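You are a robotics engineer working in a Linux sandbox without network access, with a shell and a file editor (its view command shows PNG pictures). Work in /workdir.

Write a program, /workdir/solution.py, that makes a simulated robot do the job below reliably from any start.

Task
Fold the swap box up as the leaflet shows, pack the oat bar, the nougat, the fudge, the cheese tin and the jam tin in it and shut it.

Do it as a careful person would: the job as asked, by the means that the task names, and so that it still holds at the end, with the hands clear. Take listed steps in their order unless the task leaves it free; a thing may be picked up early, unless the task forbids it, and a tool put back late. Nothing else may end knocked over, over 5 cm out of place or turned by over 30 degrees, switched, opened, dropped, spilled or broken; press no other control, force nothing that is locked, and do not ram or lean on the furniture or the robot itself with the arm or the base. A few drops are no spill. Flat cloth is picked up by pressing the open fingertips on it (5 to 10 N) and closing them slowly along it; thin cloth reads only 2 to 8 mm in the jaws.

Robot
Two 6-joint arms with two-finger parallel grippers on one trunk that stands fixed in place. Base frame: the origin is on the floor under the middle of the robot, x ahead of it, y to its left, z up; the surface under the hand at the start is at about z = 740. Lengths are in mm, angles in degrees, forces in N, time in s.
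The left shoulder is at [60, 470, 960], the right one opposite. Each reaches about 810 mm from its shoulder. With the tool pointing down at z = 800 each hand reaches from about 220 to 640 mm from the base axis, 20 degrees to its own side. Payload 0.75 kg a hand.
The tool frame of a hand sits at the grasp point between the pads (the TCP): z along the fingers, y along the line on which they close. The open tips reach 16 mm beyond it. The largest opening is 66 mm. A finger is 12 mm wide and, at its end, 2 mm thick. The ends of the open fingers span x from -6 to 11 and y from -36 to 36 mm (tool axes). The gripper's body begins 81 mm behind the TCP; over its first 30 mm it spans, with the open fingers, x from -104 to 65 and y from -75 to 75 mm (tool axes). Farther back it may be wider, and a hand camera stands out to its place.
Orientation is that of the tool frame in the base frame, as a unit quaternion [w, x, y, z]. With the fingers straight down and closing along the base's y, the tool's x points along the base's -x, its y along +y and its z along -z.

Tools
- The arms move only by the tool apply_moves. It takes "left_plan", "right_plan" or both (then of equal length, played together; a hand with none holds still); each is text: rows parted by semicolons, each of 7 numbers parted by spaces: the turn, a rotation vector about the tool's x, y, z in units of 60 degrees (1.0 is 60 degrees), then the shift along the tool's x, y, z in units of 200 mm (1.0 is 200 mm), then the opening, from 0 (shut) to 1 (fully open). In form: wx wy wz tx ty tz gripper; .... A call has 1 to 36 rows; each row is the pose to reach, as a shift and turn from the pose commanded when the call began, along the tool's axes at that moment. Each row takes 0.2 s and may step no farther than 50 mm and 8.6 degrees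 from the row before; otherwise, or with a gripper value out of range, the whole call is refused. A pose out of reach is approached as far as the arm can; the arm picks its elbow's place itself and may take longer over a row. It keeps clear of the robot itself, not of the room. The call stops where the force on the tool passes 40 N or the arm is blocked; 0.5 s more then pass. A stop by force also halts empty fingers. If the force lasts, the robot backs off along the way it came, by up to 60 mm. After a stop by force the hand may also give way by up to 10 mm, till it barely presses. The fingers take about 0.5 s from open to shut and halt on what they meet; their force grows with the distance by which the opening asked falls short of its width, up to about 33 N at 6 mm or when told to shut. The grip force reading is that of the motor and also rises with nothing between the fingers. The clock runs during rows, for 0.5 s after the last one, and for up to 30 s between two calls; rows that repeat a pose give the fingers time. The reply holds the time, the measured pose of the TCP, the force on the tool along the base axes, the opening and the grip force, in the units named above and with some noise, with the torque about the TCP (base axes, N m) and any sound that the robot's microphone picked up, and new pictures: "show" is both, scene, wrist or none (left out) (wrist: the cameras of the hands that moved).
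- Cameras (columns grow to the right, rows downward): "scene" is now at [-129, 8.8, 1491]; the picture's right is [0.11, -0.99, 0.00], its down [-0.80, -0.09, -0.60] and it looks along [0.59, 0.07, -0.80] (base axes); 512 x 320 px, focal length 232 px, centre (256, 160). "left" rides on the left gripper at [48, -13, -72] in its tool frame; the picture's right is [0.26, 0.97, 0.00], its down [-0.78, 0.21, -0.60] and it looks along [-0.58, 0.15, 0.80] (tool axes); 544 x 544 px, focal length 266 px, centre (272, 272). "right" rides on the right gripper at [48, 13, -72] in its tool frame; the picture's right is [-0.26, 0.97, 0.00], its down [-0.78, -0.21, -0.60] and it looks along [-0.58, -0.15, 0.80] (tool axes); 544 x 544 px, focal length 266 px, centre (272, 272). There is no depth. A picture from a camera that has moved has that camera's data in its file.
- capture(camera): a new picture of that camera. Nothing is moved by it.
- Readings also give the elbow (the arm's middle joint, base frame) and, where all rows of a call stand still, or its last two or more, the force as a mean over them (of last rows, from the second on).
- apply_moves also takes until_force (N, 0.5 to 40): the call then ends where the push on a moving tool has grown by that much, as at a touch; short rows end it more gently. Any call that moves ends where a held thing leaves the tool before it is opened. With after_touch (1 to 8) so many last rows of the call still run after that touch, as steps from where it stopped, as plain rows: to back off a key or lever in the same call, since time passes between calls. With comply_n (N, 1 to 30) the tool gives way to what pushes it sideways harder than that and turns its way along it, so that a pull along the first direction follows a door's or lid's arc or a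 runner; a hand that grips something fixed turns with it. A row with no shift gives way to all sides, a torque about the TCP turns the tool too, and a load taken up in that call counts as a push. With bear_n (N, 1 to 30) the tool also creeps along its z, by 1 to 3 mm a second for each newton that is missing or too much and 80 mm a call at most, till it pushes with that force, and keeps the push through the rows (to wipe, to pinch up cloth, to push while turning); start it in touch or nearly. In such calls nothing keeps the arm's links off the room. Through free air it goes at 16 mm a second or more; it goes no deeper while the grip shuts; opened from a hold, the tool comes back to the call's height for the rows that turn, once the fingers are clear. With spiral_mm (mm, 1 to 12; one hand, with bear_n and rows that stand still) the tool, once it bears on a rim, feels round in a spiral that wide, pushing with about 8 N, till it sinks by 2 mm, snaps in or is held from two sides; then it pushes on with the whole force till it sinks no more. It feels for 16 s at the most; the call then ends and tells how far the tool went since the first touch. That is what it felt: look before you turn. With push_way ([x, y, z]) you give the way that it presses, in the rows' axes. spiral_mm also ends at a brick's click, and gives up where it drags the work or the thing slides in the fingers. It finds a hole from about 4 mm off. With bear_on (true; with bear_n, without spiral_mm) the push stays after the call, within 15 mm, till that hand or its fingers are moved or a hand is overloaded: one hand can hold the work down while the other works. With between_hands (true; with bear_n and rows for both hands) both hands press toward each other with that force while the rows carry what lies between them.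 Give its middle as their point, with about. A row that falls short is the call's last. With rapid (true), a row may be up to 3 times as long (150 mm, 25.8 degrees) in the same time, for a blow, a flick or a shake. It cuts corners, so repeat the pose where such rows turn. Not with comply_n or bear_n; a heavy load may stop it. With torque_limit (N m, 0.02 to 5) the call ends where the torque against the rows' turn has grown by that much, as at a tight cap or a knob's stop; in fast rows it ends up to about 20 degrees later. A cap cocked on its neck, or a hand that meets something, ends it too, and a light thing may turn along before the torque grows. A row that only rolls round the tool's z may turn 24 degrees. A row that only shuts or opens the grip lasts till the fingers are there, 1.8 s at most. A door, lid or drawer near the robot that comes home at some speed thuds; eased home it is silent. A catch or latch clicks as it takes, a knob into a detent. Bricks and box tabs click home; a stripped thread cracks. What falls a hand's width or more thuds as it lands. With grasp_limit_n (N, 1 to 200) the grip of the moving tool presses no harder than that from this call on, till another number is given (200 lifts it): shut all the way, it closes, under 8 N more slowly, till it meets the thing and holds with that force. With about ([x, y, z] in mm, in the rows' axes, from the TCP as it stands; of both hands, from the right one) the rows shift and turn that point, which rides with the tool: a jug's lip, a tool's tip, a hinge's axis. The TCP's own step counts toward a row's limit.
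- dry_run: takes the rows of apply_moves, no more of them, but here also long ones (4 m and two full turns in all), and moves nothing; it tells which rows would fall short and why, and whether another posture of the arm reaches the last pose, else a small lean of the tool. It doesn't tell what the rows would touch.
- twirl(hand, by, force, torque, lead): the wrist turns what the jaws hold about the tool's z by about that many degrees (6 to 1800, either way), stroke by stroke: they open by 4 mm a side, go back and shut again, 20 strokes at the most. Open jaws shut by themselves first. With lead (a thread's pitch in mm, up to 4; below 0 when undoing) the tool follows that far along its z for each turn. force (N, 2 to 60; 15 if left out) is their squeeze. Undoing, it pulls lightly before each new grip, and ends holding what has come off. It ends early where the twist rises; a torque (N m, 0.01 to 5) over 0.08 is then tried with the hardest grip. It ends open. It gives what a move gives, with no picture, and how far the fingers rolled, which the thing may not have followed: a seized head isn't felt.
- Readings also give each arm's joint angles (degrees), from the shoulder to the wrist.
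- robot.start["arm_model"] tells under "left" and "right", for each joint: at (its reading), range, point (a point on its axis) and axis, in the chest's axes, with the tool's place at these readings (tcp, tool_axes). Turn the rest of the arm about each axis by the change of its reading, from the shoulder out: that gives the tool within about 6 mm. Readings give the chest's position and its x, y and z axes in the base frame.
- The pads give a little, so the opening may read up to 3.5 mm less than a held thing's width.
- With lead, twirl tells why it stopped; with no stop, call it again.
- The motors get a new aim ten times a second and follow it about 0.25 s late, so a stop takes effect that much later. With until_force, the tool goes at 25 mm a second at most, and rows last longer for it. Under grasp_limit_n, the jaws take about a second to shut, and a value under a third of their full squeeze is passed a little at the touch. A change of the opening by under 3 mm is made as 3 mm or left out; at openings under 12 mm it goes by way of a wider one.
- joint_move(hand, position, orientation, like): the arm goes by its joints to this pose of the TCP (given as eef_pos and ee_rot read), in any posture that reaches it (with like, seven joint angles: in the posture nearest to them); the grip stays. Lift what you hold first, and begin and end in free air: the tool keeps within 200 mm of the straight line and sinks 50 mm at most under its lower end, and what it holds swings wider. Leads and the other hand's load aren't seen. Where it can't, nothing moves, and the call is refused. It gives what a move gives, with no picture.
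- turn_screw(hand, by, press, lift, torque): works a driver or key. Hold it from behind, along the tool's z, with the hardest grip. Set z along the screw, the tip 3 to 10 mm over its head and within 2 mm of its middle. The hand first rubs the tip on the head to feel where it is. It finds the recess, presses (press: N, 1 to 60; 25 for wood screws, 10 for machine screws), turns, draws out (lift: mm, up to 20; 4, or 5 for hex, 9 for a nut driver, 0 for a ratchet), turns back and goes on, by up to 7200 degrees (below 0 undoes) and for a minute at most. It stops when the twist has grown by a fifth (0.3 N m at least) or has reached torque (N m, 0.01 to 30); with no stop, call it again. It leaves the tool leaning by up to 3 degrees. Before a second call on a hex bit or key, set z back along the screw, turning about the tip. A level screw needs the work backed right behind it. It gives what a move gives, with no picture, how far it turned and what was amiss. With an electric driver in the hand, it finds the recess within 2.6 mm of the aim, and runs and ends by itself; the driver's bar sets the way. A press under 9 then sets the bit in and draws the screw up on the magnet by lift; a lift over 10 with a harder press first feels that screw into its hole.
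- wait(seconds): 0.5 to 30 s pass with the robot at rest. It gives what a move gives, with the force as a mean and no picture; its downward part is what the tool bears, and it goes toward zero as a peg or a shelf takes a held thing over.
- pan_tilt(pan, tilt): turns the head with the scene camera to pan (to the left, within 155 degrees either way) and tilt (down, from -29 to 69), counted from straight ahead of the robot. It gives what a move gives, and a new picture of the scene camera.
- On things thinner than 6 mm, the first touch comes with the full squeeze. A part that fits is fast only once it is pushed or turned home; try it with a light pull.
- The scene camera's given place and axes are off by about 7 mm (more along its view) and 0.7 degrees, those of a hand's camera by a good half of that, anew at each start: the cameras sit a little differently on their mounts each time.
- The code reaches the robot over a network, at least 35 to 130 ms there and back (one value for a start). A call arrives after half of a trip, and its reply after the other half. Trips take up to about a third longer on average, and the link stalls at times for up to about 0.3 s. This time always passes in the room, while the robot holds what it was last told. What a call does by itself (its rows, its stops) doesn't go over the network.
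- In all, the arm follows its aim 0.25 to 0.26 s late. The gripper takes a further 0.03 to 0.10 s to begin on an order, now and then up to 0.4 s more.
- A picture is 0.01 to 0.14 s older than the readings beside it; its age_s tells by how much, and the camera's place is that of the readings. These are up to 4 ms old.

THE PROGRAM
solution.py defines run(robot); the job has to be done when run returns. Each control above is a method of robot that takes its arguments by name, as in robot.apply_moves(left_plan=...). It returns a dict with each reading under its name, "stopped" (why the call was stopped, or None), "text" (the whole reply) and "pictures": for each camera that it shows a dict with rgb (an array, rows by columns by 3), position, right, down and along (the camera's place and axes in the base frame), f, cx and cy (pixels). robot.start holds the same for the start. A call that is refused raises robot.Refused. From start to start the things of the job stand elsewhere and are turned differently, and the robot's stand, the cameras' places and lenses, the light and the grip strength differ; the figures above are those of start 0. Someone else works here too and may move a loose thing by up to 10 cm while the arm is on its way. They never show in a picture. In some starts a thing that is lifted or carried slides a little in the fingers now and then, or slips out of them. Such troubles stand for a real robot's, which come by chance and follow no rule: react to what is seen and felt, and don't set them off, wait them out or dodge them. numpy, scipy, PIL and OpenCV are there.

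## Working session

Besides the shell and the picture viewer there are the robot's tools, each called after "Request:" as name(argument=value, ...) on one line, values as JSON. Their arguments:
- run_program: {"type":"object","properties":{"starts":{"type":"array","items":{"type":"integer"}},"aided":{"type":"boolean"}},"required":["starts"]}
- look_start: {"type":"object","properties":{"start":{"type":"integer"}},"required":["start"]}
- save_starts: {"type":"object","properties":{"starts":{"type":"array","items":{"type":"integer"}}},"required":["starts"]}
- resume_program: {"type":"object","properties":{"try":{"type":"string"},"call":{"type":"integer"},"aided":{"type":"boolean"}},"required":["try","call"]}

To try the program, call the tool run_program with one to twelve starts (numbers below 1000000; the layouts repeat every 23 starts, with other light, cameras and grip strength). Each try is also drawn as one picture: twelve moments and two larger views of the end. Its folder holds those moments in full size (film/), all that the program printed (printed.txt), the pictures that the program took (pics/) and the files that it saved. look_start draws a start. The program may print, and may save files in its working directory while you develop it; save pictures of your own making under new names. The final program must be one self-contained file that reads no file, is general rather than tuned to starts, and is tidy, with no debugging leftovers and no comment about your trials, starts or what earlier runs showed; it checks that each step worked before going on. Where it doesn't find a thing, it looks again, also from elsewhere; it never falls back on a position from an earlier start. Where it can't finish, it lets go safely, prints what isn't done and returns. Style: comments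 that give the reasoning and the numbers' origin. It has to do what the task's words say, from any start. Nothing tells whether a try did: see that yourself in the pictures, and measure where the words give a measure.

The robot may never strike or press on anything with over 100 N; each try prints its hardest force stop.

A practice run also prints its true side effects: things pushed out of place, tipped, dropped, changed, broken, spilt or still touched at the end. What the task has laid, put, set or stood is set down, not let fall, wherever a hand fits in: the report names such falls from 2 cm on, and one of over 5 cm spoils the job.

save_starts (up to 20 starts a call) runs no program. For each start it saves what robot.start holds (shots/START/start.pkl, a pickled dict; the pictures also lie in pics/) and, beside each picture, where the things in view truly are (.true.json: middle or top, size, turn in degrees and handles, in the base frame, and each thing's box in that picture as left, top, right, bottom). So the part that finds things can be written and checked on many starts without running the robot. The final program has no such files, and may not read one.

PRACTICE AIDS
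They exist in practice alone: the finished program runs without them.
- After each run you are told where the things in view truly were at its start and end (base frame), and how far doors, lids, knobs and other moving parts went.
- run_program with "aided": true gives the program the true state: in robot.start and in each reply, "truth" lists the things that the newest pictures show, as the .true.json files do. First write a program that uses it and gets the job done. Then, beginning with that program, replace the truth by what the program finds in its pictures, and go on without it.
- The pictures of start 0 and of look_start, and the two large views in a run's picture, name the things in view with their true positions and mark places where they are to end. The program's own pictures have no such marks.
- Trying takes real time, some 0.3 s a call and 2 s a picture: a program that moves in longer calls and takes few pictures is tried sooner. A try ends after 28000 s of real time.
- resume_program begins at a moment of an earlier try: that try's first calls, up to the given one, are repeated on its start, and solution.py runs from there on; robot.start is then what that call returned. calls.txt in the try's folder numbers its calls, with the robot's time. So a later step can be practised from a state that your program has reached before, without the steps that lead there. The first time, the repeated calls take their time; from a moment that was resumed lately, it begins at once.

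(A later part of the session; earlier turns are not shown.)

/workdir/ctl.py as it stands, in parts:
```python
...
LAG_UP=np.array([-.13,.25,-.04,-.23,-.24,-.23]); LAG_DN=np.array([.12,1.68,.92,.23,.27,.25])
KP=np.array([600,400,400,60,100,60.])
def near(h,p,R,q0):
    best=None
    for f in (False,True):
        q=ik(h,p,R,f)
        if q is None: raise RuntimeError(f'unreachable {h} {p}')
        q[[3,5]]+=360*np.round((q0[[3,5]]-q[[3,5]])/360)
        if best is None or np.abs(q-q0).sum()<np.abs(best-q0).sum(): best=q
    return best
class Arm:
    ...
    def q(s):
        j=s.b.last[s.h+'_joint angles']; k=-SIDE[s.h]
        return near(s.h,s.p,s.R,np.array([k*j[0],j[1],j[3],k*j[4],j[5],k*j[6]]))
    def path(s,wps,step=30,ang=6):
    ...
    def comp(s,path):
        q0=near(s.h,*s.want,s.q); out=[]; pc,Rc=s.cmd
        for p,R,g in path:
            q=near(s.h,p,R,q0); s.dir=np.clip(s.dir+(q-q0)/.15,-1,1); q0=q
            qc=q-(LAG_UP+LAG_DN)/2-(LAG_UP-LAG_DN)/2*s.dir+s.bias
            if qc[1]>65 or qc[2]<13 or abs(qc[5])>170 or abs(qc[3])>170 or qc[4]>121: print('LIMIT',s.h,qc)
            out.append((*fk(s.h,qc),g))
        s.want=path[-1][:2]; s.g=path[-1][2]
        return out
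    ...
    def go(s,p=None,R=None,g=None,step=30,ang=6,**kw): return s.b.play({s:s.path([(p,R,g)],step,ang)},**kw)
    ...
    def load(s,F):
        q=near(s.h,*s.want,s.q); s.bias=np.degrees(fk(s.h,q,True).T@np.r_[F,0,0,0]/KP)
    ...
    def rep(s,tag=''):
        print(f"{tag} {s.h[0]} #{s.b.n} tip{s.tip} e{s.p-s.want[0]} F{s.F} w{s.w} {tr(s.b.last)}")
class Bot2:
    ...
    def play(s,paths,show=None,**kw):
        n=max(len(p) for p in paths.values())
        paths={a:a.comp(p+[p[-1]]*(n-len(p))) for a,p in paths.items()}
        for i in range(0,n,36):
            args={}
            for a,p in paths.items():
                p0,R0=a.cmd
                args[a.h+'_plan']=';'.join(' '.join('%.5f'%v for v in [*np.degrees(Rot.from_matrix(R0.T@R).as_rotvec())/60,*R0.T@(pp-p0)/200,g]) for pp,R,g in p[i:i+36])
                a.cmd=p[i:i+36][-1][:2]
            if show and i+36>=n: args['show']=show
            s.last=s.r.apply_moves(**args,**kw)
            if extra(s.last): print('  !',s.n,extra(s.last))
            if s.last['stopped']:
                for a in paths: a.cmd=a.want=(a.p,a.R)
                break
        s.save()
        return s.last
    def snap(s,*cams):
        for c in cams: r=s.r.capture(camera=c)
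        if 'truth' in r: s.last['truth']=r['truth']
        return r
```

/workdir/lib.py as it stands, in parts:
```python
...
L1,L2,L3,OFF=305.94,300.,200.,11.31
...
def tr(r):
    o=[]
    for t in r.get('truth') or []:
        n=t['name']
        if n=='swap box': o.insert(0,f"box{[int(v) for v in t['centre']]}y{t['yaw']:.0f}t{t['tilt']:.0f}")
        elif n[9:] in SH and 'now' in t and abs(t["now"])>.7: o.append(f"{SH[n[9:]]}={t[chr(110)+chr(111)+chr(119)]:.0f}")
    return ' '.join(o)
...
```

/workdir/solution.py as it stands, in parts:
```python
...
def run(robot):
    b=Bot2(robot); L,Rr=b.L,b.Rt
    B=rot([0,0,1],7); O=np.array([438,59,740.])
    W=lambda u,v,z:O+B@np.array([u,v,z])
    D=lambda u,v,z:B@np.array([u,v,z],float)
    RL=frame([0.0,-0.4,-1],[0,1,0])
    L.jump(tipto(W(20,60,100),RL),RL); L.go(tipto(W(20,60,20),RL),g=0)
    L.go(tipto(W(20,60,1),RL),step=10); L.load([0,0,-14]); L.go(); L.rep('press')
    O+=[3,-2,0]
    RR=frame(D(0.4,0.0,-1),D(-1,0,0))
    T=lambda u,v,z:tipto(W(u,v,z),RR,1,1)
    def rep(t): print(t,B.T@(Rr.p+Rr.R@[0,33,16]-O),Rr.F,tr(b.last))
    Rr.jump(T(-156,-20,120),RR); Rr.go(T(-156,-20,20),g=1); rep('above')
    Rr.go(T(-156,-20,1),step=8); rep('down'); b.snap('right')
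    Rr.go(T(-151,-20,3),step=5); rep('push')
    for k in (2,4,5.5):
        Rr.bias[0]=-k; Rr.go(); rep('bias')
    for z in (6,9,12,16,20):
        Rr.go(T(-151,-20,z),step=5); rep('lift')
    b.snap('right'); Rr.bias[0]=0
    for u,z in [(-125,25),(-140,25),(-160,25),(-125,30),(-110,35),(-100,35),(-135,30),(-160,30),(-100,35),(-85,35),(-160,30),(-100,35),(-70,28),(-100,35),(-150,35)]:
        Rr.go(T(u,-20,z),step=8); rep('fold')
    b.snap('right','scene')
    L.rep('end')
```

Request:
run_program(starts=[0], aided=true)

```text
start 0: the program ran to its end; ended at 38 s after 35 calls; force stops 0; side effects: swap box is still touched; picture: runs/013_start0/film.png
truly, at the start (base frame, mm): swap box middle [438.0, 59.0, 741.0], turned 7.0 degrees; oat bar middle [308.0, -228.0, 749.0], turned -107.0 degrees; swap box inside top [438.0, 61.0, 743.0], turned 7.0 degrees; nougat middle [391.0, -214.0, 749.0], turned -106.0 degrees; fudge middle [455.0, -247.0, 748.0], turned -93.0 degrees; cheese tin middle [252.0, -349.0, 749.0], turned -81.0 degrees; jam tin middle [475.0, -328.0, 749.0], turned -88.0 degrees; swap box left side middle [313.0, 44.0, 741.0], turned to 0.0 degrees (shut 90.0, open 0.0); swap box left front ear middle [327.0, -73.0, 741.0], turned to -0.0 degrees (shut 90.0, open 0.0); swap box front wall middle [452.0, -56.0, 741.0], turned to -0.0 degrees (shut 90.0, open 0.0); swap box wall top middle [455.0, -84.0, 741.0], turned to -0.0 degrees (shut 90.0, open 0.0); swap box left back ear middle [299.0, 159.0, 741.0], turned to 0.0 degrees (shut 90.0, open 0.0); swap box inner wall middle [459.0, -111.0, 741.0], turned to 0.0 degrees (shut 90.0, open 0.0); swap box back wall middle [424.0, 175.0, 741.0], turned to -0.0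 degrees (shut 90.0, open 0.0); swap box right side middle [563.0, 74.0, 741.0], turned to 0.0 degrees (shut 90.0, open 0.0); swap box right front ear middle [577.0, -42.0, 741.0], turned to -0.0 degrees (shut 90.0, open 0.0)
truly, at the end (base frame, mm): swap box middle [457.0, 63.0, 741.0], turned 14.0 degrees; oat bar middle [308.0, -228.0, 749.0], turned -107.0 degrees; swap box inside top [456.0, 64.0, 743.0], turned 14.0 degrees; nougat middle [391.0, -214.0, 749.0], turned -106.0 degrees; fudge middle [455.0, -247.0, 748.0], turned -93.0 degrees; cheese tin middle [252.0, -349.0, 749.0], turned -81.0 degrees; jam tin middle [475.0, -328.0, 749.0], turned -88.0 degrees; swap box back wall middle [430.0, 176.0, 741.0], turned to 0.1 degrees (shut 90.0, open 0.0); swap box left side middle [334.0, 33.0, 742.0], turned to 0.2 degrees (shut 90.0, open 0.0); swap box right back ear middle [552.0, 205.0, 742.0], turned to 0.2 degrees (shut 90.0, open 0.0); swap box left front ear middle [362.0, -81.0, 742.0], turned to 0.2 degrees (shut 90.0, open 0.0); swap box right side middle [580.0, 92.0, 742.0], turned to 0.1 degrees (shut 90.0, open 0.0); swap box left back ear middle [307.0, 146.0, 742.0], turned to 0.2 degrees (shut 90.0, open 0.0); swap box lid middle [403.0, 284.0, 742.0], turned to -0.0 degrees (shut 90.0, open 0.0); swap box front wall middle [484.0, -50.0, 742.0], turned to 0.1 degrees (shut 90.0, open 0.0); swap box right lid wing middle [516.0, 314.0, 742.0], turned to 0.0 degrees (shut 90.0, open 0.0)
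truly, parts that move: swap box left side turns from 90 (shut) to 0 (open) degrees: 0 at the start, 0 to 6 on the way, 0.2 at the end; swap box left front ear turns from 90 (shut) to 0 (open) degrees: -0 at the start, -0 to 0.2 on the way, 0.2 at the end; swap box front wall turns from 90 (shut) to 0 (open) degrees: -0 at the start, -0 to 0.1 on the way, 0.1 at the end; swap box wall top turns from 90 (shut) to 0 (open) degrees: -0 at the start, -0 to -0 on the way, -0 at the end; swap box left back ear turns from 90 (shut) to 0 (open) degrees: 0 at the start, 0 to 0.2 on the way, 0.2 at the end; swap box inner wall turns from 90 (shut) to 0 (open) degrees: 0 at the start, 0 to 0 on the way, 0 at the end; swap box back wall turns from 90 (shut) to 0 (open) degrees: -0 at the start, -0 to 0.1 on the way, 0.1 at the end; swap box right side turns from 90 (shut) to 0 (open) degrees: 0 at the start, 0 to 0.1 on the way, 0.1 at the end
press l #4 tip[452.4 121.8 743.3] e[1.9 0.9 2.2] F[-7.4  6.2 20.8] w0.0 box[439, 58, 741]y7t0
above [-158.4  -19.6   19.9] [0.5 0.3 2.8] box[439, 58, 741]y7t0
down [-159.   -20.3    2.5] [-2.5 -1.2  9.5] box[439, 58, 741]y7t0
push [-155.9  -17.8    2.5] [ -5.7 -12.    6.1] box[439, 58, 741]y7t0
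bias [-155.8  -17.9    2.3] [-6.3  3.3  7.5] box[439, 58, 741]y7t0
bias [-146.9  -23.2    2.4] [-9.9 -5.2  4.8] box[443, 59, 741]y8t0
bias [-143.2  -25.     2.4] [-13.4 -10.9   4.7] box[446, 60, 741]y9t0
lift [-130.5  -33.6    2.2] [-7.  -0.9 -3.4] box[456, 63, 741]y13t0
lift [-130.3  -33.8    2.4] [-4.9  3.8 -5.6] box[456, 63, 741]y13t0
lift [-130.6  -34.     3.1] [-2.4 11.2 -7.7] box[457, 63, 741]y13t0 Ls=1
lift [-129.9  -34.5    7.2] [-0.2 14.2 -8.7] box[457, 63, 741]y13t0 Ls=6
lift [-109.9  -46.2   17.6] [ 6.  10.2 -5.3] box[457, 63, 741]y14t0
fold [-125.7  -20.8   23.6] [ -5.5 -12.5   2. ] box[457, 63, 741]y14t0
fold [-141.   -21.3   19.2] [ 5.9 14.4 -4.5] box[457, 63, 741]y14t0
fold [-160.8  -22.6   20.6] [ 5.  13.7 -4. ] box[457, 63, 741]y14t0
fold [-125.4  -20.6   28.4] [ -4.7 -11.5   1.7] box[457, 63, 741]y14t0
fold [-110.4  -21.2   33.9] [ -5.9 -11.4   2.1] box[457, 63, 741]y14t0
fold [-101.   -21.1   33.9] [ -5.9 -12.7   2.1] box[457, 63, 741]y14t0
fold [-135.6  -22.2   23.6] [ 5.3 14.5 -5.6] box[457, 63, 741]y14t0
fold [-159.8  -22.5   23.7] [ 5.3 14.5 -4.4] box[457, 63, 741]y14t0
fold [-100.1  -21.7   33.9] [ -6.1 -12.7   1.7] box[457, 63, 741]y14t0
fold [-85.1 -21.1  32.7] [ -6.7 -13.3   2. ] box[457, 63, 741]y14t0
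fold [-160.6  -21.8   24.2] [ 4.7 13.7 -3.7] box[457, 63, 741]y14t0
fold [-100.5  -21.5   33.8] [ -6.1 -12.3   2.2] box[457, 63, 741]y14t0
fold [-71.1 -20.7  26.7] [ -6.6 -13.8   1.6] box[457, 63, 741]y14t0
fold [-100.   -22.7   28.2] [ 6.6 14.6 -4.5] box[457, 63, 741]y14t0
fold [-150.3  -22.1   29.7] [ 4.4 13.2 -4. ] box[457, 63, 741]y14t0
end l #31 tip[461.4 126.9 743.5] e[10.7  6.1  2.4] F[ 2.2  1.7 16.7] w0.0 box[457, 63, 741]y14t0
```

```bash
cd /workdir; python3 - <<'E'
s=open('ctl.py').read()
s=s.replace("KP=np.array([600,400,400,60,100,60.])","KP=np.array([60,400,400,90,150,60.])")
s=s.replace("def near(","""def lag(q,d):
    re=np.sin(np.radians(q[1]+OFF))*1.02; rw=np.sin(np.radians(q[1]+q[2]))
    up=LAG_UP.copy(); dn=LAG_DN.copy(); up[1]=.2+.1*re; dn[1]=.07+1.35*re+1.13*rw; dn[2]=.07+.9*rw
    return (up+dn)/2+(up-dn)/2*d
def near(""",1)
s=s.replace("q-(LAG_UP+LAG_DN)/2-(LAG_UP-LAG_DN)/2*s.dir","q-lag(q,s.dir)")
open('ctl.py','w').write(s)
s=open('solution.py').read()
s=s[:s.index("    for k in (2,4")]+'''    for k in (3,6,8):
        Rr.bias[0]=-k; L.load(D(-k*1.5,0,-20)); b.play({Rr:Rr.path([(None,None,None)]),L:L.path([(None,None,None)])}); rep('bias'); L.rep()
    for z in (6,9,12,16,20):
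        Rr.go(T(-151,-20,z),step=5); rep('lift')
    b.snap('right'); Rr.bias[0]=0;L.load(D(0,0,-14)); b.play({Rr:Rr.path([(None,None,None)]),L:L.path([(None,None,None)])});
    for u,z in [(-125,25),(-140,25),(-160,25),(-125,30),(-110,35),(-100,35),(-135,30),(-160,30),(-100,35),(-85,35),(-160,30),(-100,35),(-70,28),(-100,35),(-150,35)]:
        Rr.go(T(u,-20,z),step=8); rep('fold')
        if 'Ls' not in tr(b.last): break
    b.snap('right','scene')
    L.rep('end')
'''
open('solution.py','w').write(s)
E
```

```text
(no output)
```

Request:
run_program(starts=[0], aided=true)

```text
start 0: the program crashed; ended at 13 s after 13 calls; force stops 0; side effects: swap box is still touched; picture: runs/014_start0/film.png
truly, at the start (base frame, mm): swap box middle [438.0, 59.0, 741.0], turned 7.0 degrees; oat bar middle [308.0, -228.0, 749.0], turned -107.0 degrees; swap box inside top [438.0, 61.0, 743.0], turned 7.0 degrees; nougat middle [391.0, -214.0, 749.0], turned -106.0 degrees; fudge middle [455.0, -247.0, 748.0], turned -93.0 degrees; cheese tin middle [252.0, -349.0, 749.0], turned -81.0 degrees; jam tin middle [475.0, -328.0, 749.0], turned -88.0 degrees; swap box left side middle [313.0, 44.0, 741.0], turned to 0.0 degrees (shut 90.0, open 0.0); swap box left front ear middle [327.0, -73.0, 741.0], turned to -0.0 degrees (shut 90.0, open 0.0); swap box front wall middle [452.0, -56.0, 741.0], turned to -0.0 degrees (shut 90.0, open 0.0); swap box wall top middle [455.0, -84.0, 741.0], turned to -0.0 degrees (shut 90.0, open 0.0); swap box left back ear middle [299.0, 159.0, 741.0], turned to 0.0 degrees (shut 90.0, open 0.0); swap box inner wall middle [459.0, -111.0, 741.0], turned to 0.0 degrees (shut 90.0, open 0.0); swap box back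 wall middle [424.0, 175.0, 741.0], turned to -0.0 degrees (shut 90.0, open 0.0); swap box right side middle [563.0, 74.0, 741.0], turned to 0.0 degrees (shut 90.0, open 0.0); swap box right front ear middle [577.0, -42.0, 741.0], turned to -0.0 degrees (shut 90.0, open 0.0)
truly, at the end (base frame, mm): swap box middle [440.0, 57.0, 741.0], turned 7.0 degrees; oat bar middle [308.0, -228.0, 749.0], turned -107.0 degrees; swap box inside top [440.0, 59.0, 743.0], turned 7.0 degrees; nougat middle [391.0, -214.0, 749.0], turned -106.0 degrees; fudge middle [455.0, -247.0, 748.0], turned -93.0 degrees; cheese tin middle [252.0, -349.0, 749.0], turned -81.0 degrees; jam tin middle [475.0, -328.0, 749.0], turned -88.0 degrees; swap box left side middle [315.0, 42.0, 742.0], turned to 0.1 degrees (shut 90.0, open 0.0); swap box back wall middle [426.0, 172.0, 741.0], turned to 0.0 degrees (shut 90.0, open 0.0); swap box left front ear middle [330.0, -75.0, 742.0], turned to 0.0 degrees (shut 90.0, open 0.0); swap box right back ear middle [551.0, 187.0, 742.0], turned to 0.1 degrees (shut 90.0, open 0.0); swap box right side middle [566.0, 72.0, 742.0], turned to 0.1 degrees (shut 90.0, open 0.0); swap box left back ear middle [301.0, 157.0, 742.0], turned to 0.1 degrees (shut 90.0, open 0.0); swap box front wall middle [455.0, -58.0, 742.0], turned to 0.0 degrees (shut 90.0, open 0.0); swap box lid middle [413.0, 283.0, 741.0], turned to -0.0 degrees (shut 90.0, open 0.0); swap box wall top middle [458.0, -86.0, 742.0], turned to -0.0 degrees (shut 90.0, open 0.0)
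truly, parts that move: swap box left side turns from 90 (shut) to 0 (open) degrees: 0 at the start, 0 to 0.1 on the way, 0.1 at the end; swap box left front ear turns from 90 (shut) to 0 (open) degrees: -0 at the start, -0 to -0 on the way, 0 at the end; swap box front wall turns from 90 (shut) to 0 (open) degrees: -0 at the start, -0 to -0 on the way, 0 at the end; swap box wall top turns from 90 (shut) to 0 (open) degrees: -0 at the start, -0 to -0 on the way, -0 at the end; swap box left back ear turns from 90 (shut) to 0 (open) degrees: 0 at the start, 0 to 0.1 on the way, 0.1 at the end; swap box inner wall turns from 90 (shut) to 0 (open) degrees: 0 at the start, 0 to 0 on the way, 0 at the end; swap box back wall turns from 90 (shut) to 0 (open) degrees: -0 at the start, -0 to 0.1 on the way, 0 at the end; swap box right side turns from 90 (shut) to 0 (open) degrees: 0 at the start, 0 to 0.1 on the way, 0.1 at the end
press l #4 tip[453.  121.3 743.4] e[2.4 0.4 2.3] F[-2.8  2.9 18.4] w0.0 box[439, 58, 741]y7t0
above [-159.1  -19.9   20.1] [-0.2  1.8  2.7] box[439, 58, 741]y7t0
down [-159.6  -20.2    2.7] [-2.9 -2.1  8.9] box[439, 58, 741]y7t0
push [-156.9  -18.4    2.7] [ -5.7 -10.8   5.5] box[439, 58, 741]y7t0
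bias [-151.2  -20.     2.4] [-9.5 -8.2  6.1] box[440, 58, 741]y7t0
 l #9 tip[453.3 121.3 743.4] e[2.7 0.4 2.3] F[-3.4  6.8 24. ] w0.0 box[440, 58, 741]y7t0
bias [-150.9  -20.1    2. ] [-19.4 -13.6  11.2] box[440, 58, 741]y7t0
 l #10 tip[453.3 121.4 743.4] e[2.7 0.5 2.3] F[ 7.9  3.4 21.2] w0.0 box[440, 58, 741]y7t0
  ! 11 stopped in row 1 (right hand): the arm was blocked (hand on something outside); the commanded pose is now the measured one
bias [-151.2  -20.3    2.3] [-1.2 -5.3  0.5] box[440, 57, 741]y7t0
 l #11 tip[453.7 120.5 743.7] e[0. 0. 0.] F[ 4.1 -2.7  1.7] w0.0 box[440, 57, 741]y7t0
Traceback (most recent call last):
  File "solution.py", line 21, in run
    Rr.go(T(-151,-20,z),step=5); rep('lift')
    ~~~~~^^^^^^^^^^^^^^^^^^^^^^
  File "/workdir/ctl.py", line 52, in go
    def go(s,p=None,R=None,g=None,step=30,ang=6,**kw): return s.b.play({s:s.path([(p,R,g)],step,ang)},**kw)
                                                              ~~~~~~~~^^^^^^^^^^^^^^^^^^^^^^^^^^^^^^^^^^^^^
  File "/workdir/ctl.py", line 91, in play
    s.last=s.r.apply_moves(**args,**kw)
           ~~~~~~~~~~~~~~~^^^^^^^^^^^^^
  File "/workdir/ctl.py", line 66, in g
    r=f(**kw); s.n+=k not in('capture','dry_run'); return r
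Refused: row 1 steps farther than a row can; nothing moved
```

```bash
cd /workdir; python3 - <<'E'
s=open('ctl.py').read()
s=s.replace("""        for i in range(0,n,36):
            args={}""","""        prev={a:a.cmd for a in paths}; fine={a:[] for a in paths}
        for i in range(n):
            rv={a:Rot.from_matrix(prev[a][1].T@p[i][1]).as_rotvec() for a,p in paths.items()}
            m=int(max(max(np.linalg.norm(p[i][0]-prev[a][0])/48,np.degrees(np.linalg.norm(rv[a]))/8.3) for a,p in paths.items()))+1
            for a,p in paths.items():
                fine[a]+=[(prev[a][0]+(p[i][0]-prev[a][0])*k/m,prev[a][1]@Rot.from_rotvec(rv[a]*k/m).as_matrix(),p[i][2]) for k in range(1,m+1)]; prev[a]=p[i][:2]
        paths=fine; n=len(fine[a])
        for i in range(0,n,36):
            args={}""")
open('ctl.py','w').write(s)
E
sed -i 's/(3,6,8)/(3,6)/' solution.py
```

```text
(no output)
```

Request:
run_program(starts=[0], aided=true)

```text
start 0: the program ran to its end; ended at 17 s after 21 calls; force stops 0; side effects: swap box is still touched; picture: runs/015_start0/film.png
truly, at the start (base frame, mm): swap box middle [438.0, 59.0, 741.0], turned 7.0 degrees; oat bar middle [308.0, -228.0, 749.0], turned -107.0 degrees; swap box inside top [438.0, 61.0, 743.0], turned 7.0 degrees; nougat middle [391.0, -214.0, 749.0], turned -106.0 degrees; fudge middle [455.0, -247.0, 748.0], turned -93.0 degrees; cheese tin middle [252.0, -349.0, 749.0], turned -81.0 degrees; jam tin middle [475.0, -328.0, 749.0], turned -88.0 degrees; swap box left side middle [313.0, 44.0, 741.0], turned to 0.0 degrees (shut 90.0, open 0.0); swap box left front ear middle [327.0, -73.0, 741.0], turned to -0.0 degrees (shut 90.0, open 0.0); swap box front wall middle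 [452.0, -56.0, 741.0], turned to -0.0 degrees (shut 90.0, open 0.0); swap box wall top middle [455.0, -84.0, 741.0], turned to -0.0 degrees (shut 90.0, open 0.0); swap box left back ear middle [299.0, 159.0, 741.0], turned to 0.0 degrees (shut 90.0, open 0.0); swap box inner wall middle [459.0, -111.0, 741.0], turned to 0.0 degrees (shut 90.0, open 0.0); swap box back wall middle [424.0, 175.0, 741.0], turned to -0.0 degrees (shut 90.0, open 0.0); swap box right side middle [563.0, 74.0, 741.0], turned to 0.0 degrees (shut 90.0, open 0.0); swap box right front ear middle [577.0, -42.0, 741.0], turned to -0.0 degrees (shut 90.0, open 0.0)
truly, at the end (base frame, mm): swap box middle [448.0, 57.0, 741.0], turned 11.0 degrees; oat bar middle [308.0, -228.0, 749.0], turned -107.0 degrees; swap box inside top [447.0, 59.0, 743.0], turned 11.0 degrees; nougat middle [391.0, -214.0, 749.0], turned -106.0 degrees; fudge middle [455.0, -247.0, 748.0], turned -93.0 degrees; cheese tin middle [252.0, -349.0, 749.0], turned -81.0 degrees; swap box left side middle [324.0, 32.0, 741.0], turned to 0.0 degrees (shut 90.0, open 0.0); swap box back wall middle [425.0, 171.0, 741.0], turned to 0.1 degrees (shut 90.0, open 0.0); swap box left front ear middle [347.0, -83.0, 742.0], turned to -0.0 degrees (shut 90.0, open 0.0); swap box right back ear middle [548.0, 196.0, 742.0], turned to 0.1 degrees (shut 90.0, open 0.0); swap box right side middle [571.0, 82.0, 742.0], turned to 0.1 degrees (shut 90.0, open 0.0); swap box left back ear middle [301.0, 146.0, 742.0], turned to 0.1 degrees (shut 90.0, open 0.0); swap box front wall middle [471.0, -57.0, 742.0], turned to 0.0 degrees (shut 90.0, open 0.0); swap box lid middle [403.0, 280.0, 742.0], turned to -0.1 degrees (shut 90.0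, open 0.0); swap box wall top middle [476.0, -84.0, 742.0], turned to -0.0 degrees (shut 90.0, open 0.0); swap box right lid wing middle [516.0, 306.0, 742.0], turned to 0.0 degrees (shut 90.0, open 0.0)
truly, parts that move: swap box left side turns from 90 (shut) to 0 (open) degrees: 0 at the start, 0 to 11.2 on the way, 0 at the end; swap box left front ear turns from 90 (shut) to 0 (open) degrees: -0 at the start, -0 to -0 on the way, -0 at the end; swap box front wall turns from 90 (shut) to 0 (open) degrees: -0 at the start, -0 to 0.2 on the way, 0 at the end; swap box wall top turns from 90 (shut) to 0 (open) degrees: -0 at the start, -0 to -0 on the way, -0 at the end; swap box left back ear turns from 90 (shut) to 0 (open) degrees: 0 at the start, 0 to 0.1 on the way, 0.1 at the end; swap box inner wall turns from 90 (shut) to 0 (open) degrees: 0 at the start, 0 to 0 on the way, 0 at the end; swap box back wall turns from 90 (shut) to 0 (open) degrees: -0 at the start, -0 to 0.1 on the way, 0.1 at the end; swap box right side turns from 90 (shut) to 0 (open) degrees: 0 at the start, 0 to 0.1 on the way, 0.1 at the end
press l #4 tip[452.3 121.7 743.3] e[1.8 0.8 2.2] F[-4.9  5.  20.9] w0.0 box[439, 58, 741]y7t0
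above [-158.7  -19.7   20. ] [0.5 1.9 2.6] box[439, 58, 741]y7t0
down [-159.2  -20.     2.6] [-2.4 -1.3  8.6] box[439, 58, 741]y7t0
push [-156.4  -18.1    2.5] [ -5.8 -12.    6.2] box[439, 58, 741]y7t0
bias [-151.3  -20.     2.5] [-9.7 -8.2  4.1] box[439, 58, 741]y7t0
 l #9 tip[452.6 121.6 743.4] e[2.1 0.7 2.3] F[-4.7  9.7 23.4] w0.0 box[439, 58, 741]y7t0
bias [-151.   -20.2    2.1] [-20.2 -13.9  11.1] box[439, 58, 741]y7t0
 l #10 tip[452.6 121.6 743.4] e[2.1 0.7 2.3] F[ 6.5  4.7 21.4] w0.0 box[439, 58, 741]y7t0
lift [-150.7  -20.6    2.1] [-12.6   4.9  -3.2] box[440, 58, 741]y7t0
lift [-147.9  -23.6    2.2] [-8.  10.9 -7. ] box[442, 58, 741]y8t0
lift [-145.1  -27.2    4.4] [-6.4 11.9 -8.3] box[445, 58, 741]y9t0 Ls=3
lift [-143.4  -29.     8.8] [-5.8 12.1 -8.1] box[446, 58, 741]y10t0 Ls=8
lift [-141.3  -31.1   11.8] [-6.  11.7 -8.8] box[447, 58, 741]y11t0 Ls=11
fold [-126.3  -21.    22.8] [ -4.6 -11.3   2.9] box[448, 57, 741]y11t0
end l #17 tip[455.  121.1 743.6] e[4.3 0.3 2.5] F[-1.8  2.  16.8] w0.0 box[448, 57, 741]y11t0
```

```bash
cd /workdir; echo ------; cat lib.py; echo ------; cat ctl.py; echo -----; cat solution.py
```

```text
------
import numpy as np, cv2, pickle
from scipy.spatial.transform import Rotation as Rot
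np.set_printoptions(precision=1,suppress=True,linewidth=200)
def q2R(q): return Rot.from_quat([q[1],q[2],q[3],q[0]]).as_matrix()
def R2q(R):
    q=Rot.from_matrix(R).as_quat(); return [q[3],q[0],q[1],q[2]]
def unit(v): v=np.array(v,float); return v/np.linalg.norm(v)
def rot(ax,deg): return Rot.from_rotvec(unit(ax)*np.radians(deg)).as_matrix()
def frame(z,y):
    z=unit(z); y=np.array(y,float); y=unit(y-z*(y@z)); return np.c_[np.cross(y,z),y,z]
DOWN=frame([0,0,-1],[0,1,0])
class Bot:
    def __init__(s,robot):
        s.r=robot; s.last=robot.start
        s.cmd={h:[s.pos(h),s.R(h)] for h in('left','right')}
        s.grip={h:min(1,s.last[h+'_grip_width']/66) for h in('left','right')}
    def pos(s,h): return np.array(s.last[h+'_eef_pos'],float)
    def R(s,h): return q2R(s.last[h+'_ee_rot'])
    def F(s,h): return np.array(s.last[h+'_force'],float)
    def rows(s,h,path):
        p0,R0=s.cmd[h]; out=[]
        for p,R,g in path:
            w=np.degrees(Rot.from_matrix(R0.T@R).as_rotvec())/60; t=R0.T@(p-p0)/200
            out.append(' '.join('%.5f'%v for v in [*w,*t,g]))
        return ';'.join(out)
    def interp(s,h,wps,step=40,ang=8,n=None):
        p0,R0=s.cmd[h]; g0=s.grip[h]; path=[]
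        for p,R,g in wps:
            p=p0 if p is None else np.array(p,float); R=R0 if R is None else R; g=g0 if g is None else g
            rv=Rot.from_matrix(R0.T@R).as_rotvec()
            k=n or max(1,int(np.ceil(max(np.linalg.norm(p-p0)/step,np.degrees(np.linalg.norm(rv))/ang))))
            for i in range(1,k+1): path.append((p0+(p-p0)*i/k,R0@Rot.from_rotvec(rv*i/k).as_matrix(),g))
            p0,R0,g0=p,R,g
        return path
    def play(s,paths,show=None,**kw):
        n=max(len(p) for p in paths.values())
        paths={h:p+[p[-1]]*(n-len(p)) for h,p in paths.items()}
        for a in range(0,n,36):
            args={h+'_plan':s.rows(h,p[a:a+36]) for h,p in paths.items()}
            if show and a+36>=n: args['show']=show
            s.last=s.r.apply_moves(**args,**kw)
            for h,p in paths.items():
                e=p[a:a+36][-1]; s.cmd[h]=[e[0],e[1]]; s.grip[h]=e[2]
            if s.last['stopped']:
                print('STOPPED',s.last['stopped'])
                for h in paths: s.cmd[h]=[s.pos(h),s.R(h)]
                break
        return s.last
    def go(s,h,p=None,R=None,g=None,step=40,ang=8,**kw):
        return s.play({h:s.interp(h,[(p,R,g)],step,ang)},**kw)
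    def rep(s,h,tag=''):
        print(tag,h,'t',s.last['t'],'pos',s.pos(h),'err',s.pos(h)-s.cmd[h][0],'rerr',np.degrees(Rot.from_matrix(s.R(h)@s.cmd[h][1].T).as_rotvec()),'F',s.F(h),'w',s.last[h+'_grip_width'],s.last[h+'_grip_force'],'J',s.last[h+'_joint angles'])
def camR(h,look,up):
    """tool orientation so the hand camera looks along `look` with picture-up toward `up`"""
    sg=1 if h=='left' else -1
    C=np.c_[[0.26*sg,0.97,0],[-0.78,0.21*sg,-0.6],[-0.58,0.15*sg,0.8]]
    U,_,V=np.linalg.svd(C); C=U@V
    a=unit(look); d=-np.array(up,float); d=unit(d-a*(a@d))
    return np.c_[np.cross(d,a),d,a]@C.T
def campos(h): return np.array([48,-13 if h=='left' else 13,-72.])
SIDE={'left':1,'right':-1}
L1,L2,L3,OFF=305.94,300.,200.,11.31
def ik(h,p,R,flip=False):
    """joint angles (deg): yaw(left +), shoulder, elbow, roll, pitch, twist; None if out of reach"""
    w=np.array(p)-R[:,2]*L3-[60,470*SIDE[h],960]
    r=np.hypot(w[0],w[1]); az=np.arctan2(w[1],w[0]); d=np.hypot(r,w[2])
    if d>L1+L2-.5 or d<60: return None
    a=np.arccos((L1**2+d*d-L2**2)/(2*L1*d)); up=np.arctan2(w[2],r)+a
    j2=90-np.degrees(up)-OFF
    el=np.degrees(np.arctan2(w[2]-L1*np.sin(up),r-L1*np.cos(up))); j4=90-j2-el
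    B=rot([0,0,1],np.degrees(az))@rot([0,1,0],-el)
    M=B.T@R@np.array([[0,0,-1],[0,1,0],[1,0,0]])@rot([1,0,0],0)
    M=B.T@np.c_[R[:,2],R[:,1],-R[:,0]]
    j5,j6,j7=Rot.from_matrix(M).as_euler('XYX',degrees=True)
    if flip: j5,j6,j7=(j5+360)%360-180,-j6,(j7+360)%360-180
    return np.array([np.degrees(az),j2,j4,j5,j6,j7])
def margin(h,p,R):
    j=ik(h,p,R)
    if j is None: return -99
    return min(65-j[1],j[2]-14,120-j[4],170-abs(j[5]))

def extra(r):
    return ' | '.join(l for l in r['text'].split('\n') if not l.startswith(('t:','left_','right_','chest','head','left joints','right joints','stops so')))
SH={'left side':'Ls','right side':'Rs','left front ear':'Lfe','right front ear':'Rfe','left back ear':'Lbe','right back ear':'Rbe','front wall':'fw','wall top':'wt','inner wall':'iw','back wall':'bw','lid':'lid','lid flap':'flap','left lid wing':'Lw','right lid wing':'Rw'}
def tr(r):
    o=[]
    for t in r.get('truth') or []:
        n=t['name']
        if n=='swap box': o.insert(0,f"box{[int(v) for v in t['centre']]}y{t['yaw']:.0f}t{t['tilt']:.0f}")
        elif n[9:] in SH and 'now' in t and abs(t["now"])>.7: o.append(f"{SH[n[9:]]}={t[chr(110)+chr(111)+chr(119)]:.0f}")
    return ' '.join(o)
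def tipto(tip,R,g=0,f=0):
    """TCP for a fingertip at tip: f=+-1 picks a finger of the open hand"""
    return np.array(tip,float)-R@np.array([0,f*33*g,16.])
def fk(h,q,jac=False):
    S=np.array([60,470*SIDE[h],960.]); B0=rot([0,0,1],q[0]); a=np.radians(q[1]+OFF)
    E=S+B0@np.array([np.sin(a),0,np.cos(a)])*L1
    B=B0@rot([0,1,0],q[1]+q[2]-90); Wp=E+B[:,0]*L2
    B5=B@rot([1,0,0],q[3]); M=B5@rot([0,1,0],q[4])@rot([1,0,0],q[5])
    R=np.c_[-M[:,2],M[:,1],M[:,0]]; p=Wp+R[:,2]*L3
    if not jac: return p,R
    ax=[np.array([0,0,1.]),B0[:,1],B0[:,1],B[:,0],B5[:,1],R[:,2]]; pt=[S,S,E,Wp,Wp,Wp]
    return np.array([np.r_[np.cross(x,p-o)/1000,x] for x,o in zip(ax,pt)]).T
------
from lib import *
LAG_UP=np.array([-.13,.25,-.04,-.23,-.24,-.23]); LAG_DN=np.array([.12,1.68,.92,.23,.27,.25])
KP=np.array([60,400,400,90,150,60.])
def lag(q,d):
    re=np.sin(np.radians(q[1]+OFF))*1.02; rw=np.sin(np.radians(q[1]+q[2]))
    up=LAG_UP.copy(); dn=LAG_DN.copy(); up[1]=.2+.1*re; dn[1]=.07+1.35*re+1.13*rw; dn[2]=.07+.9*rw
    return (up+dn)/2+(up-dn)/2*d
def near(h,p,R,q0):
    best=None
    for f in (False,True):
        q=ik(h,p,R,f)
        if q is None: raise RuntimeError(f'unreachable {h} {p}')
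        q[[3,5]]+=360*np.round((q0[[3,5]]-q[[3,5]])/360)
        if best is None or np.abs(q-q0).sum()<np.abs(best-q0).sum(): best=q
    return best
class Arm:
    def __init__(s,bot,h):
        s.b=bot; s.h=h; s.want=(s.p,s.R); s.cmd=(s.p,s.R); s.g=min(1,bot.last[h+'_grip_width']/66); s.dir=np.zeros(6); s.bias=np.zeros(6)
    p=property(lambda s:np.array(s.b.last[s.h+'_eef_pos'],float))
    R=property(lambda s:q2R(s.b.last[s.h+'_ee_rot']))
    F=property(lambda s:np.array(s.b.last[s.h+'_force'],float))
    w=property(lambda s:s.b.last[s.h+'_grip_width'])
    tip=property(lambda s:s.p+s.R[:,2]*16)
    @property
    def q(s):
        j=s.b.last[s.h+'_joint angles']; k=-SIDE[s.h]
        return near(s.h,s.p,s.R,np.array([k*j[0],j[1],j[3],k*j[4],j[5],k*j[6]]))
    def path(s,wps,step=30,ang=6):
        p0,R0=s.want; g0=s.g; out=[]
        for p,R,g in wps:
            p=p0 if p is None else np.array(p,float); R=R0 if R is None else R; g=g0 if g is None else g
            rv=Rot.from_matrix(R0.T@R).as_rotvec()
            k=max(1,int(np.ceil(max(np.linalg.norm(p-p0)/step,np.degrees(np.linalg.norm(rv))/ang))))
            out+=[(p0+(p-p0)*i/k,R0@Rot.from_rotvec(rv*i/k).as_matrix(),g) for i in range(1,k+1)]
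            p0,R0,g0=p,R,g
        return out
    def comp(s,path):
        q0=near(s.h,*s.want,s.q); out=[]; pc,Rc=s.cmd
        for p,R,g in path:
            q=near(s.h,p,R,q0); s.dir=np.clip(s.dir+(q-q0)/.15,-1,1); q0=q
            qc=q-lag(q,s.dir)+s.bias
            if qc[1]>65 or qc[2]<13 or abs(qc[5])>170 or abs(qc[3])>170 or qc[4]>121: print('LIMIT',s.h,qc)
            out.append((*fk(s.h,qc),g))
        s.want=path[-1][:2]; s.g=path[-1][2]
        return out
    def jump(s,p,R,flip=False):
        q=ik(s.h,p,R,flip); s.dir=np.sign(q-s.q); s.bias=np.zeros(6)
        pc,Rc=fk(s.h,q-lag(q,s.dir)); k=-SIDE[s.h]
        s.b.last=s.b.r.joint_move(hand=s.h,position=list(pc),orientation=R2q(Rc),like=[k*q[0],q[1],0,q[2],k*q[3],q[4],k*q[5]])
        s.want=(np.array(p,float),R); s.cmd=(pc,Rc)
        if extra(s.b.last): print('  !',extra(s.b.last))
    def go(s,p=None,R=None,g=None,step=30,ang=6,**kw): return s.b.play({s:s.path([(p,R,g)],step,ang)},**kw)
    def via(s,wps,step=30,ang=6,**kw): return s.b.play({s:s.path(wps,step,ang)},**kw)
    def load(s,F):
        q=near(s.h,*s.want,s.q); s.bias=np.degrees(fk(s.h,q,True).T@np.r_[F,0,0,0]/KP)
    def by(s,d,**kw): return s.go(s.want[0]+d,**kw)
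    def rep(s,tag=''):
        print(f"{tag} {s.h[0]} #{s.b.n} tip{s.tip} e{s.p-s.want[0]} F{s.F} w{s.w} {tr(s.b.last)}")
class Bot2:
    def __init__(s,robot):
        s.n=0
        class Count:
            def __getattr__(_,k):
                f=getattr(robot,k)
                def g(**kw):
                    r=f(**kw); s.n+=k not in('capture','dry_run'); return r
                return g
        s.r=Count(); s.last=robot.start; s.L=Arm(s,'left'); s.Rt=Arm(s,'right')
        import glob,os
        s.resumed=False
        if robot.start['t']>0:
            st=pickle.load(open(open('/workdir/resume.txt').read().strip()+'/state.pkl','rb'))
            k=min(st,key=lambda k:abs(st[k]['t']-robot.start['t'])); s.n=k; s.resumed=True
            for a in (s.L,s.Rt): a.want,a.cmd,a.g,a.dir,a.bias=st[k][a.h]
            s.hist={i:v for i,v in st.items() if i<=k}; s.mem=st[k]['mem']
        else: s.hist={}; s.mem={}
    def save(s):
        import copy
        s.hist[s.n]=copy.deepcopy({'t':s.last['t'],'mem':s.mem,'read':{k:v for k,v in s.last.items() if k not in('pictures','text')},**{a.h:(a.want,a.cmd,a.g,a.dir,a.bias) for a in(s.L,s.Rt)}})
        pickle.dump(s.hist,open('state.pkl','wb'))
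    def play(s,paths,show=None,**kw):
        n=max(len(p) for p in paths.values())
        paths={a:a.comp(p+[p[-1]]*(n-len(p))) for a,p in paths.items()}
        prev={a:a.cmd for a in paths}; fine={a:[] for a in paths}
        for i in range(n):
            rv={a:Rot.from_matrix(prev[a][1].T@p[i][1]).as_rotvec() for a,p in paths.items()}
            m=int(max(max(np.linalg.norm(p[i][0]-prev[a][0])/48,np.degrees(np.linalg.norm(rv[a]))/8.3) for a,p in paths.items()))+1
            for a,p in paths.items():
                fine[a]+=[(prev[a][0]+(p[i][0]-prev[a][0])*k/m,prev[a][1]@Rot.from_rotvec(rv[a]*k/m).as_matrix(),p[i][2]) for k in range(1,m+1)]; prev[a]=p[i][:2]
        paths=fine; n=len(fine[a])
        for i in range(0,n,36):
            args={}
            for a,p in paths.items():
                p0,R0=a.cmd
                args[a.h+'_plan']=';'.join(' '.join('%.5f'%v for v in [*np.degrees(Rot.from_matrix(R0.T@R).as_rotvec())/60,*R0.T@(pp-p0)/200,g]) for pp,R,g in p[i:i+36])
                a.cmd=p[i:i+36][-1][:2]
            if show and i+36>=n: args['show']=show
            s.last=s.r.apply_moves(**args,**kw)
            if extra(s.last): print('  !',s.n,extra(s.last))
            if s.last['stopped']:
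                for a in paths: a.cmd=a.want=(a.p,a.R)
                break
        s.save()
        return s.last
    def snap(s,*cams):
        for c in cams: r=s.r.capture(camera=c)
        if 'truth' in r: s.last['truth']=r['truth']
        return r
-----
import sys,os; sys.path.insert(0,'/workdir')
from ctl import *
def run(robot):
    b=Bot2(robot); L,Rr=b.L,b.Rt
    B=rot([0,0,1],7); O=np.array([438,59,740.])
    W=lambda u,v,z:O+B@np.array([u,v,z])
    D=lambda u,v,z:B@np.array([u,v,z],float)
    RL=frame([0.0,-0.4,-1],[0,1,0])
    L.jump(tipto(W(20,60,100),RL),RL); L.go(tipto(W(20,60,20),RL),g=0)
    L.go(tipto(W(20,60,1),RL),step=10); L.load([0,0,-14]); L.go(); L.rep('press')
    O+=[3,-2,0]
    RR=frame(D(0.4,0.0,-1),D(-1,0,0))
    T=lambda u,v,z:tipto(W(u,v,z),RR,1,1)
    def rep(t): print(t,B.T@(Rr.p+Rr.R@[0,33,16]-O),Rr.F,tr(b.last))
    Rr.jump(T(-156,-20,120),RR); Rr.go(T(-156,-20,20),g=1); rep('above')
    Rr.go(T(-156,-20,1),step=8); rep('down'); b.snap('right')
    Rr.go(T(-151,-20,3),step=5); rep('push')
    for k in (3,6):
        Rr.bias[0]=-k; L.load(D(-k*1.5,0,-20)); b.play({Rr:Rr.path([(None,None,None)]),L:L.path([(None,None,None)])}); rep('bias'); L.rep()
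    for z in (6,9,12,16,20):
        Rr.go(T(-151,-20,z),step=5); rep('lift')
    b.snap('right'); Rr.bias[0]=0;L.load(D(0,0,-14)); b.play({Rr:Rr.path([(None,None,None)]),L:L.path([(None,None,None)])});
    for u,z in [(-125,25),(-140,25),(-160,25),(-125,30),(-110,35),(-100,35),(-135,30),(-160,30),(-100,35),(-85,35),(-160,30),(-100,35),(-70,28),(-100,35),(-150,35)]:
        Rr.go(T(u,-20,z),step=8); rep('fold')
        if 'Ls' not in tr(b.last): break
    b.snap('right','scene')
    L.rep('end')
```

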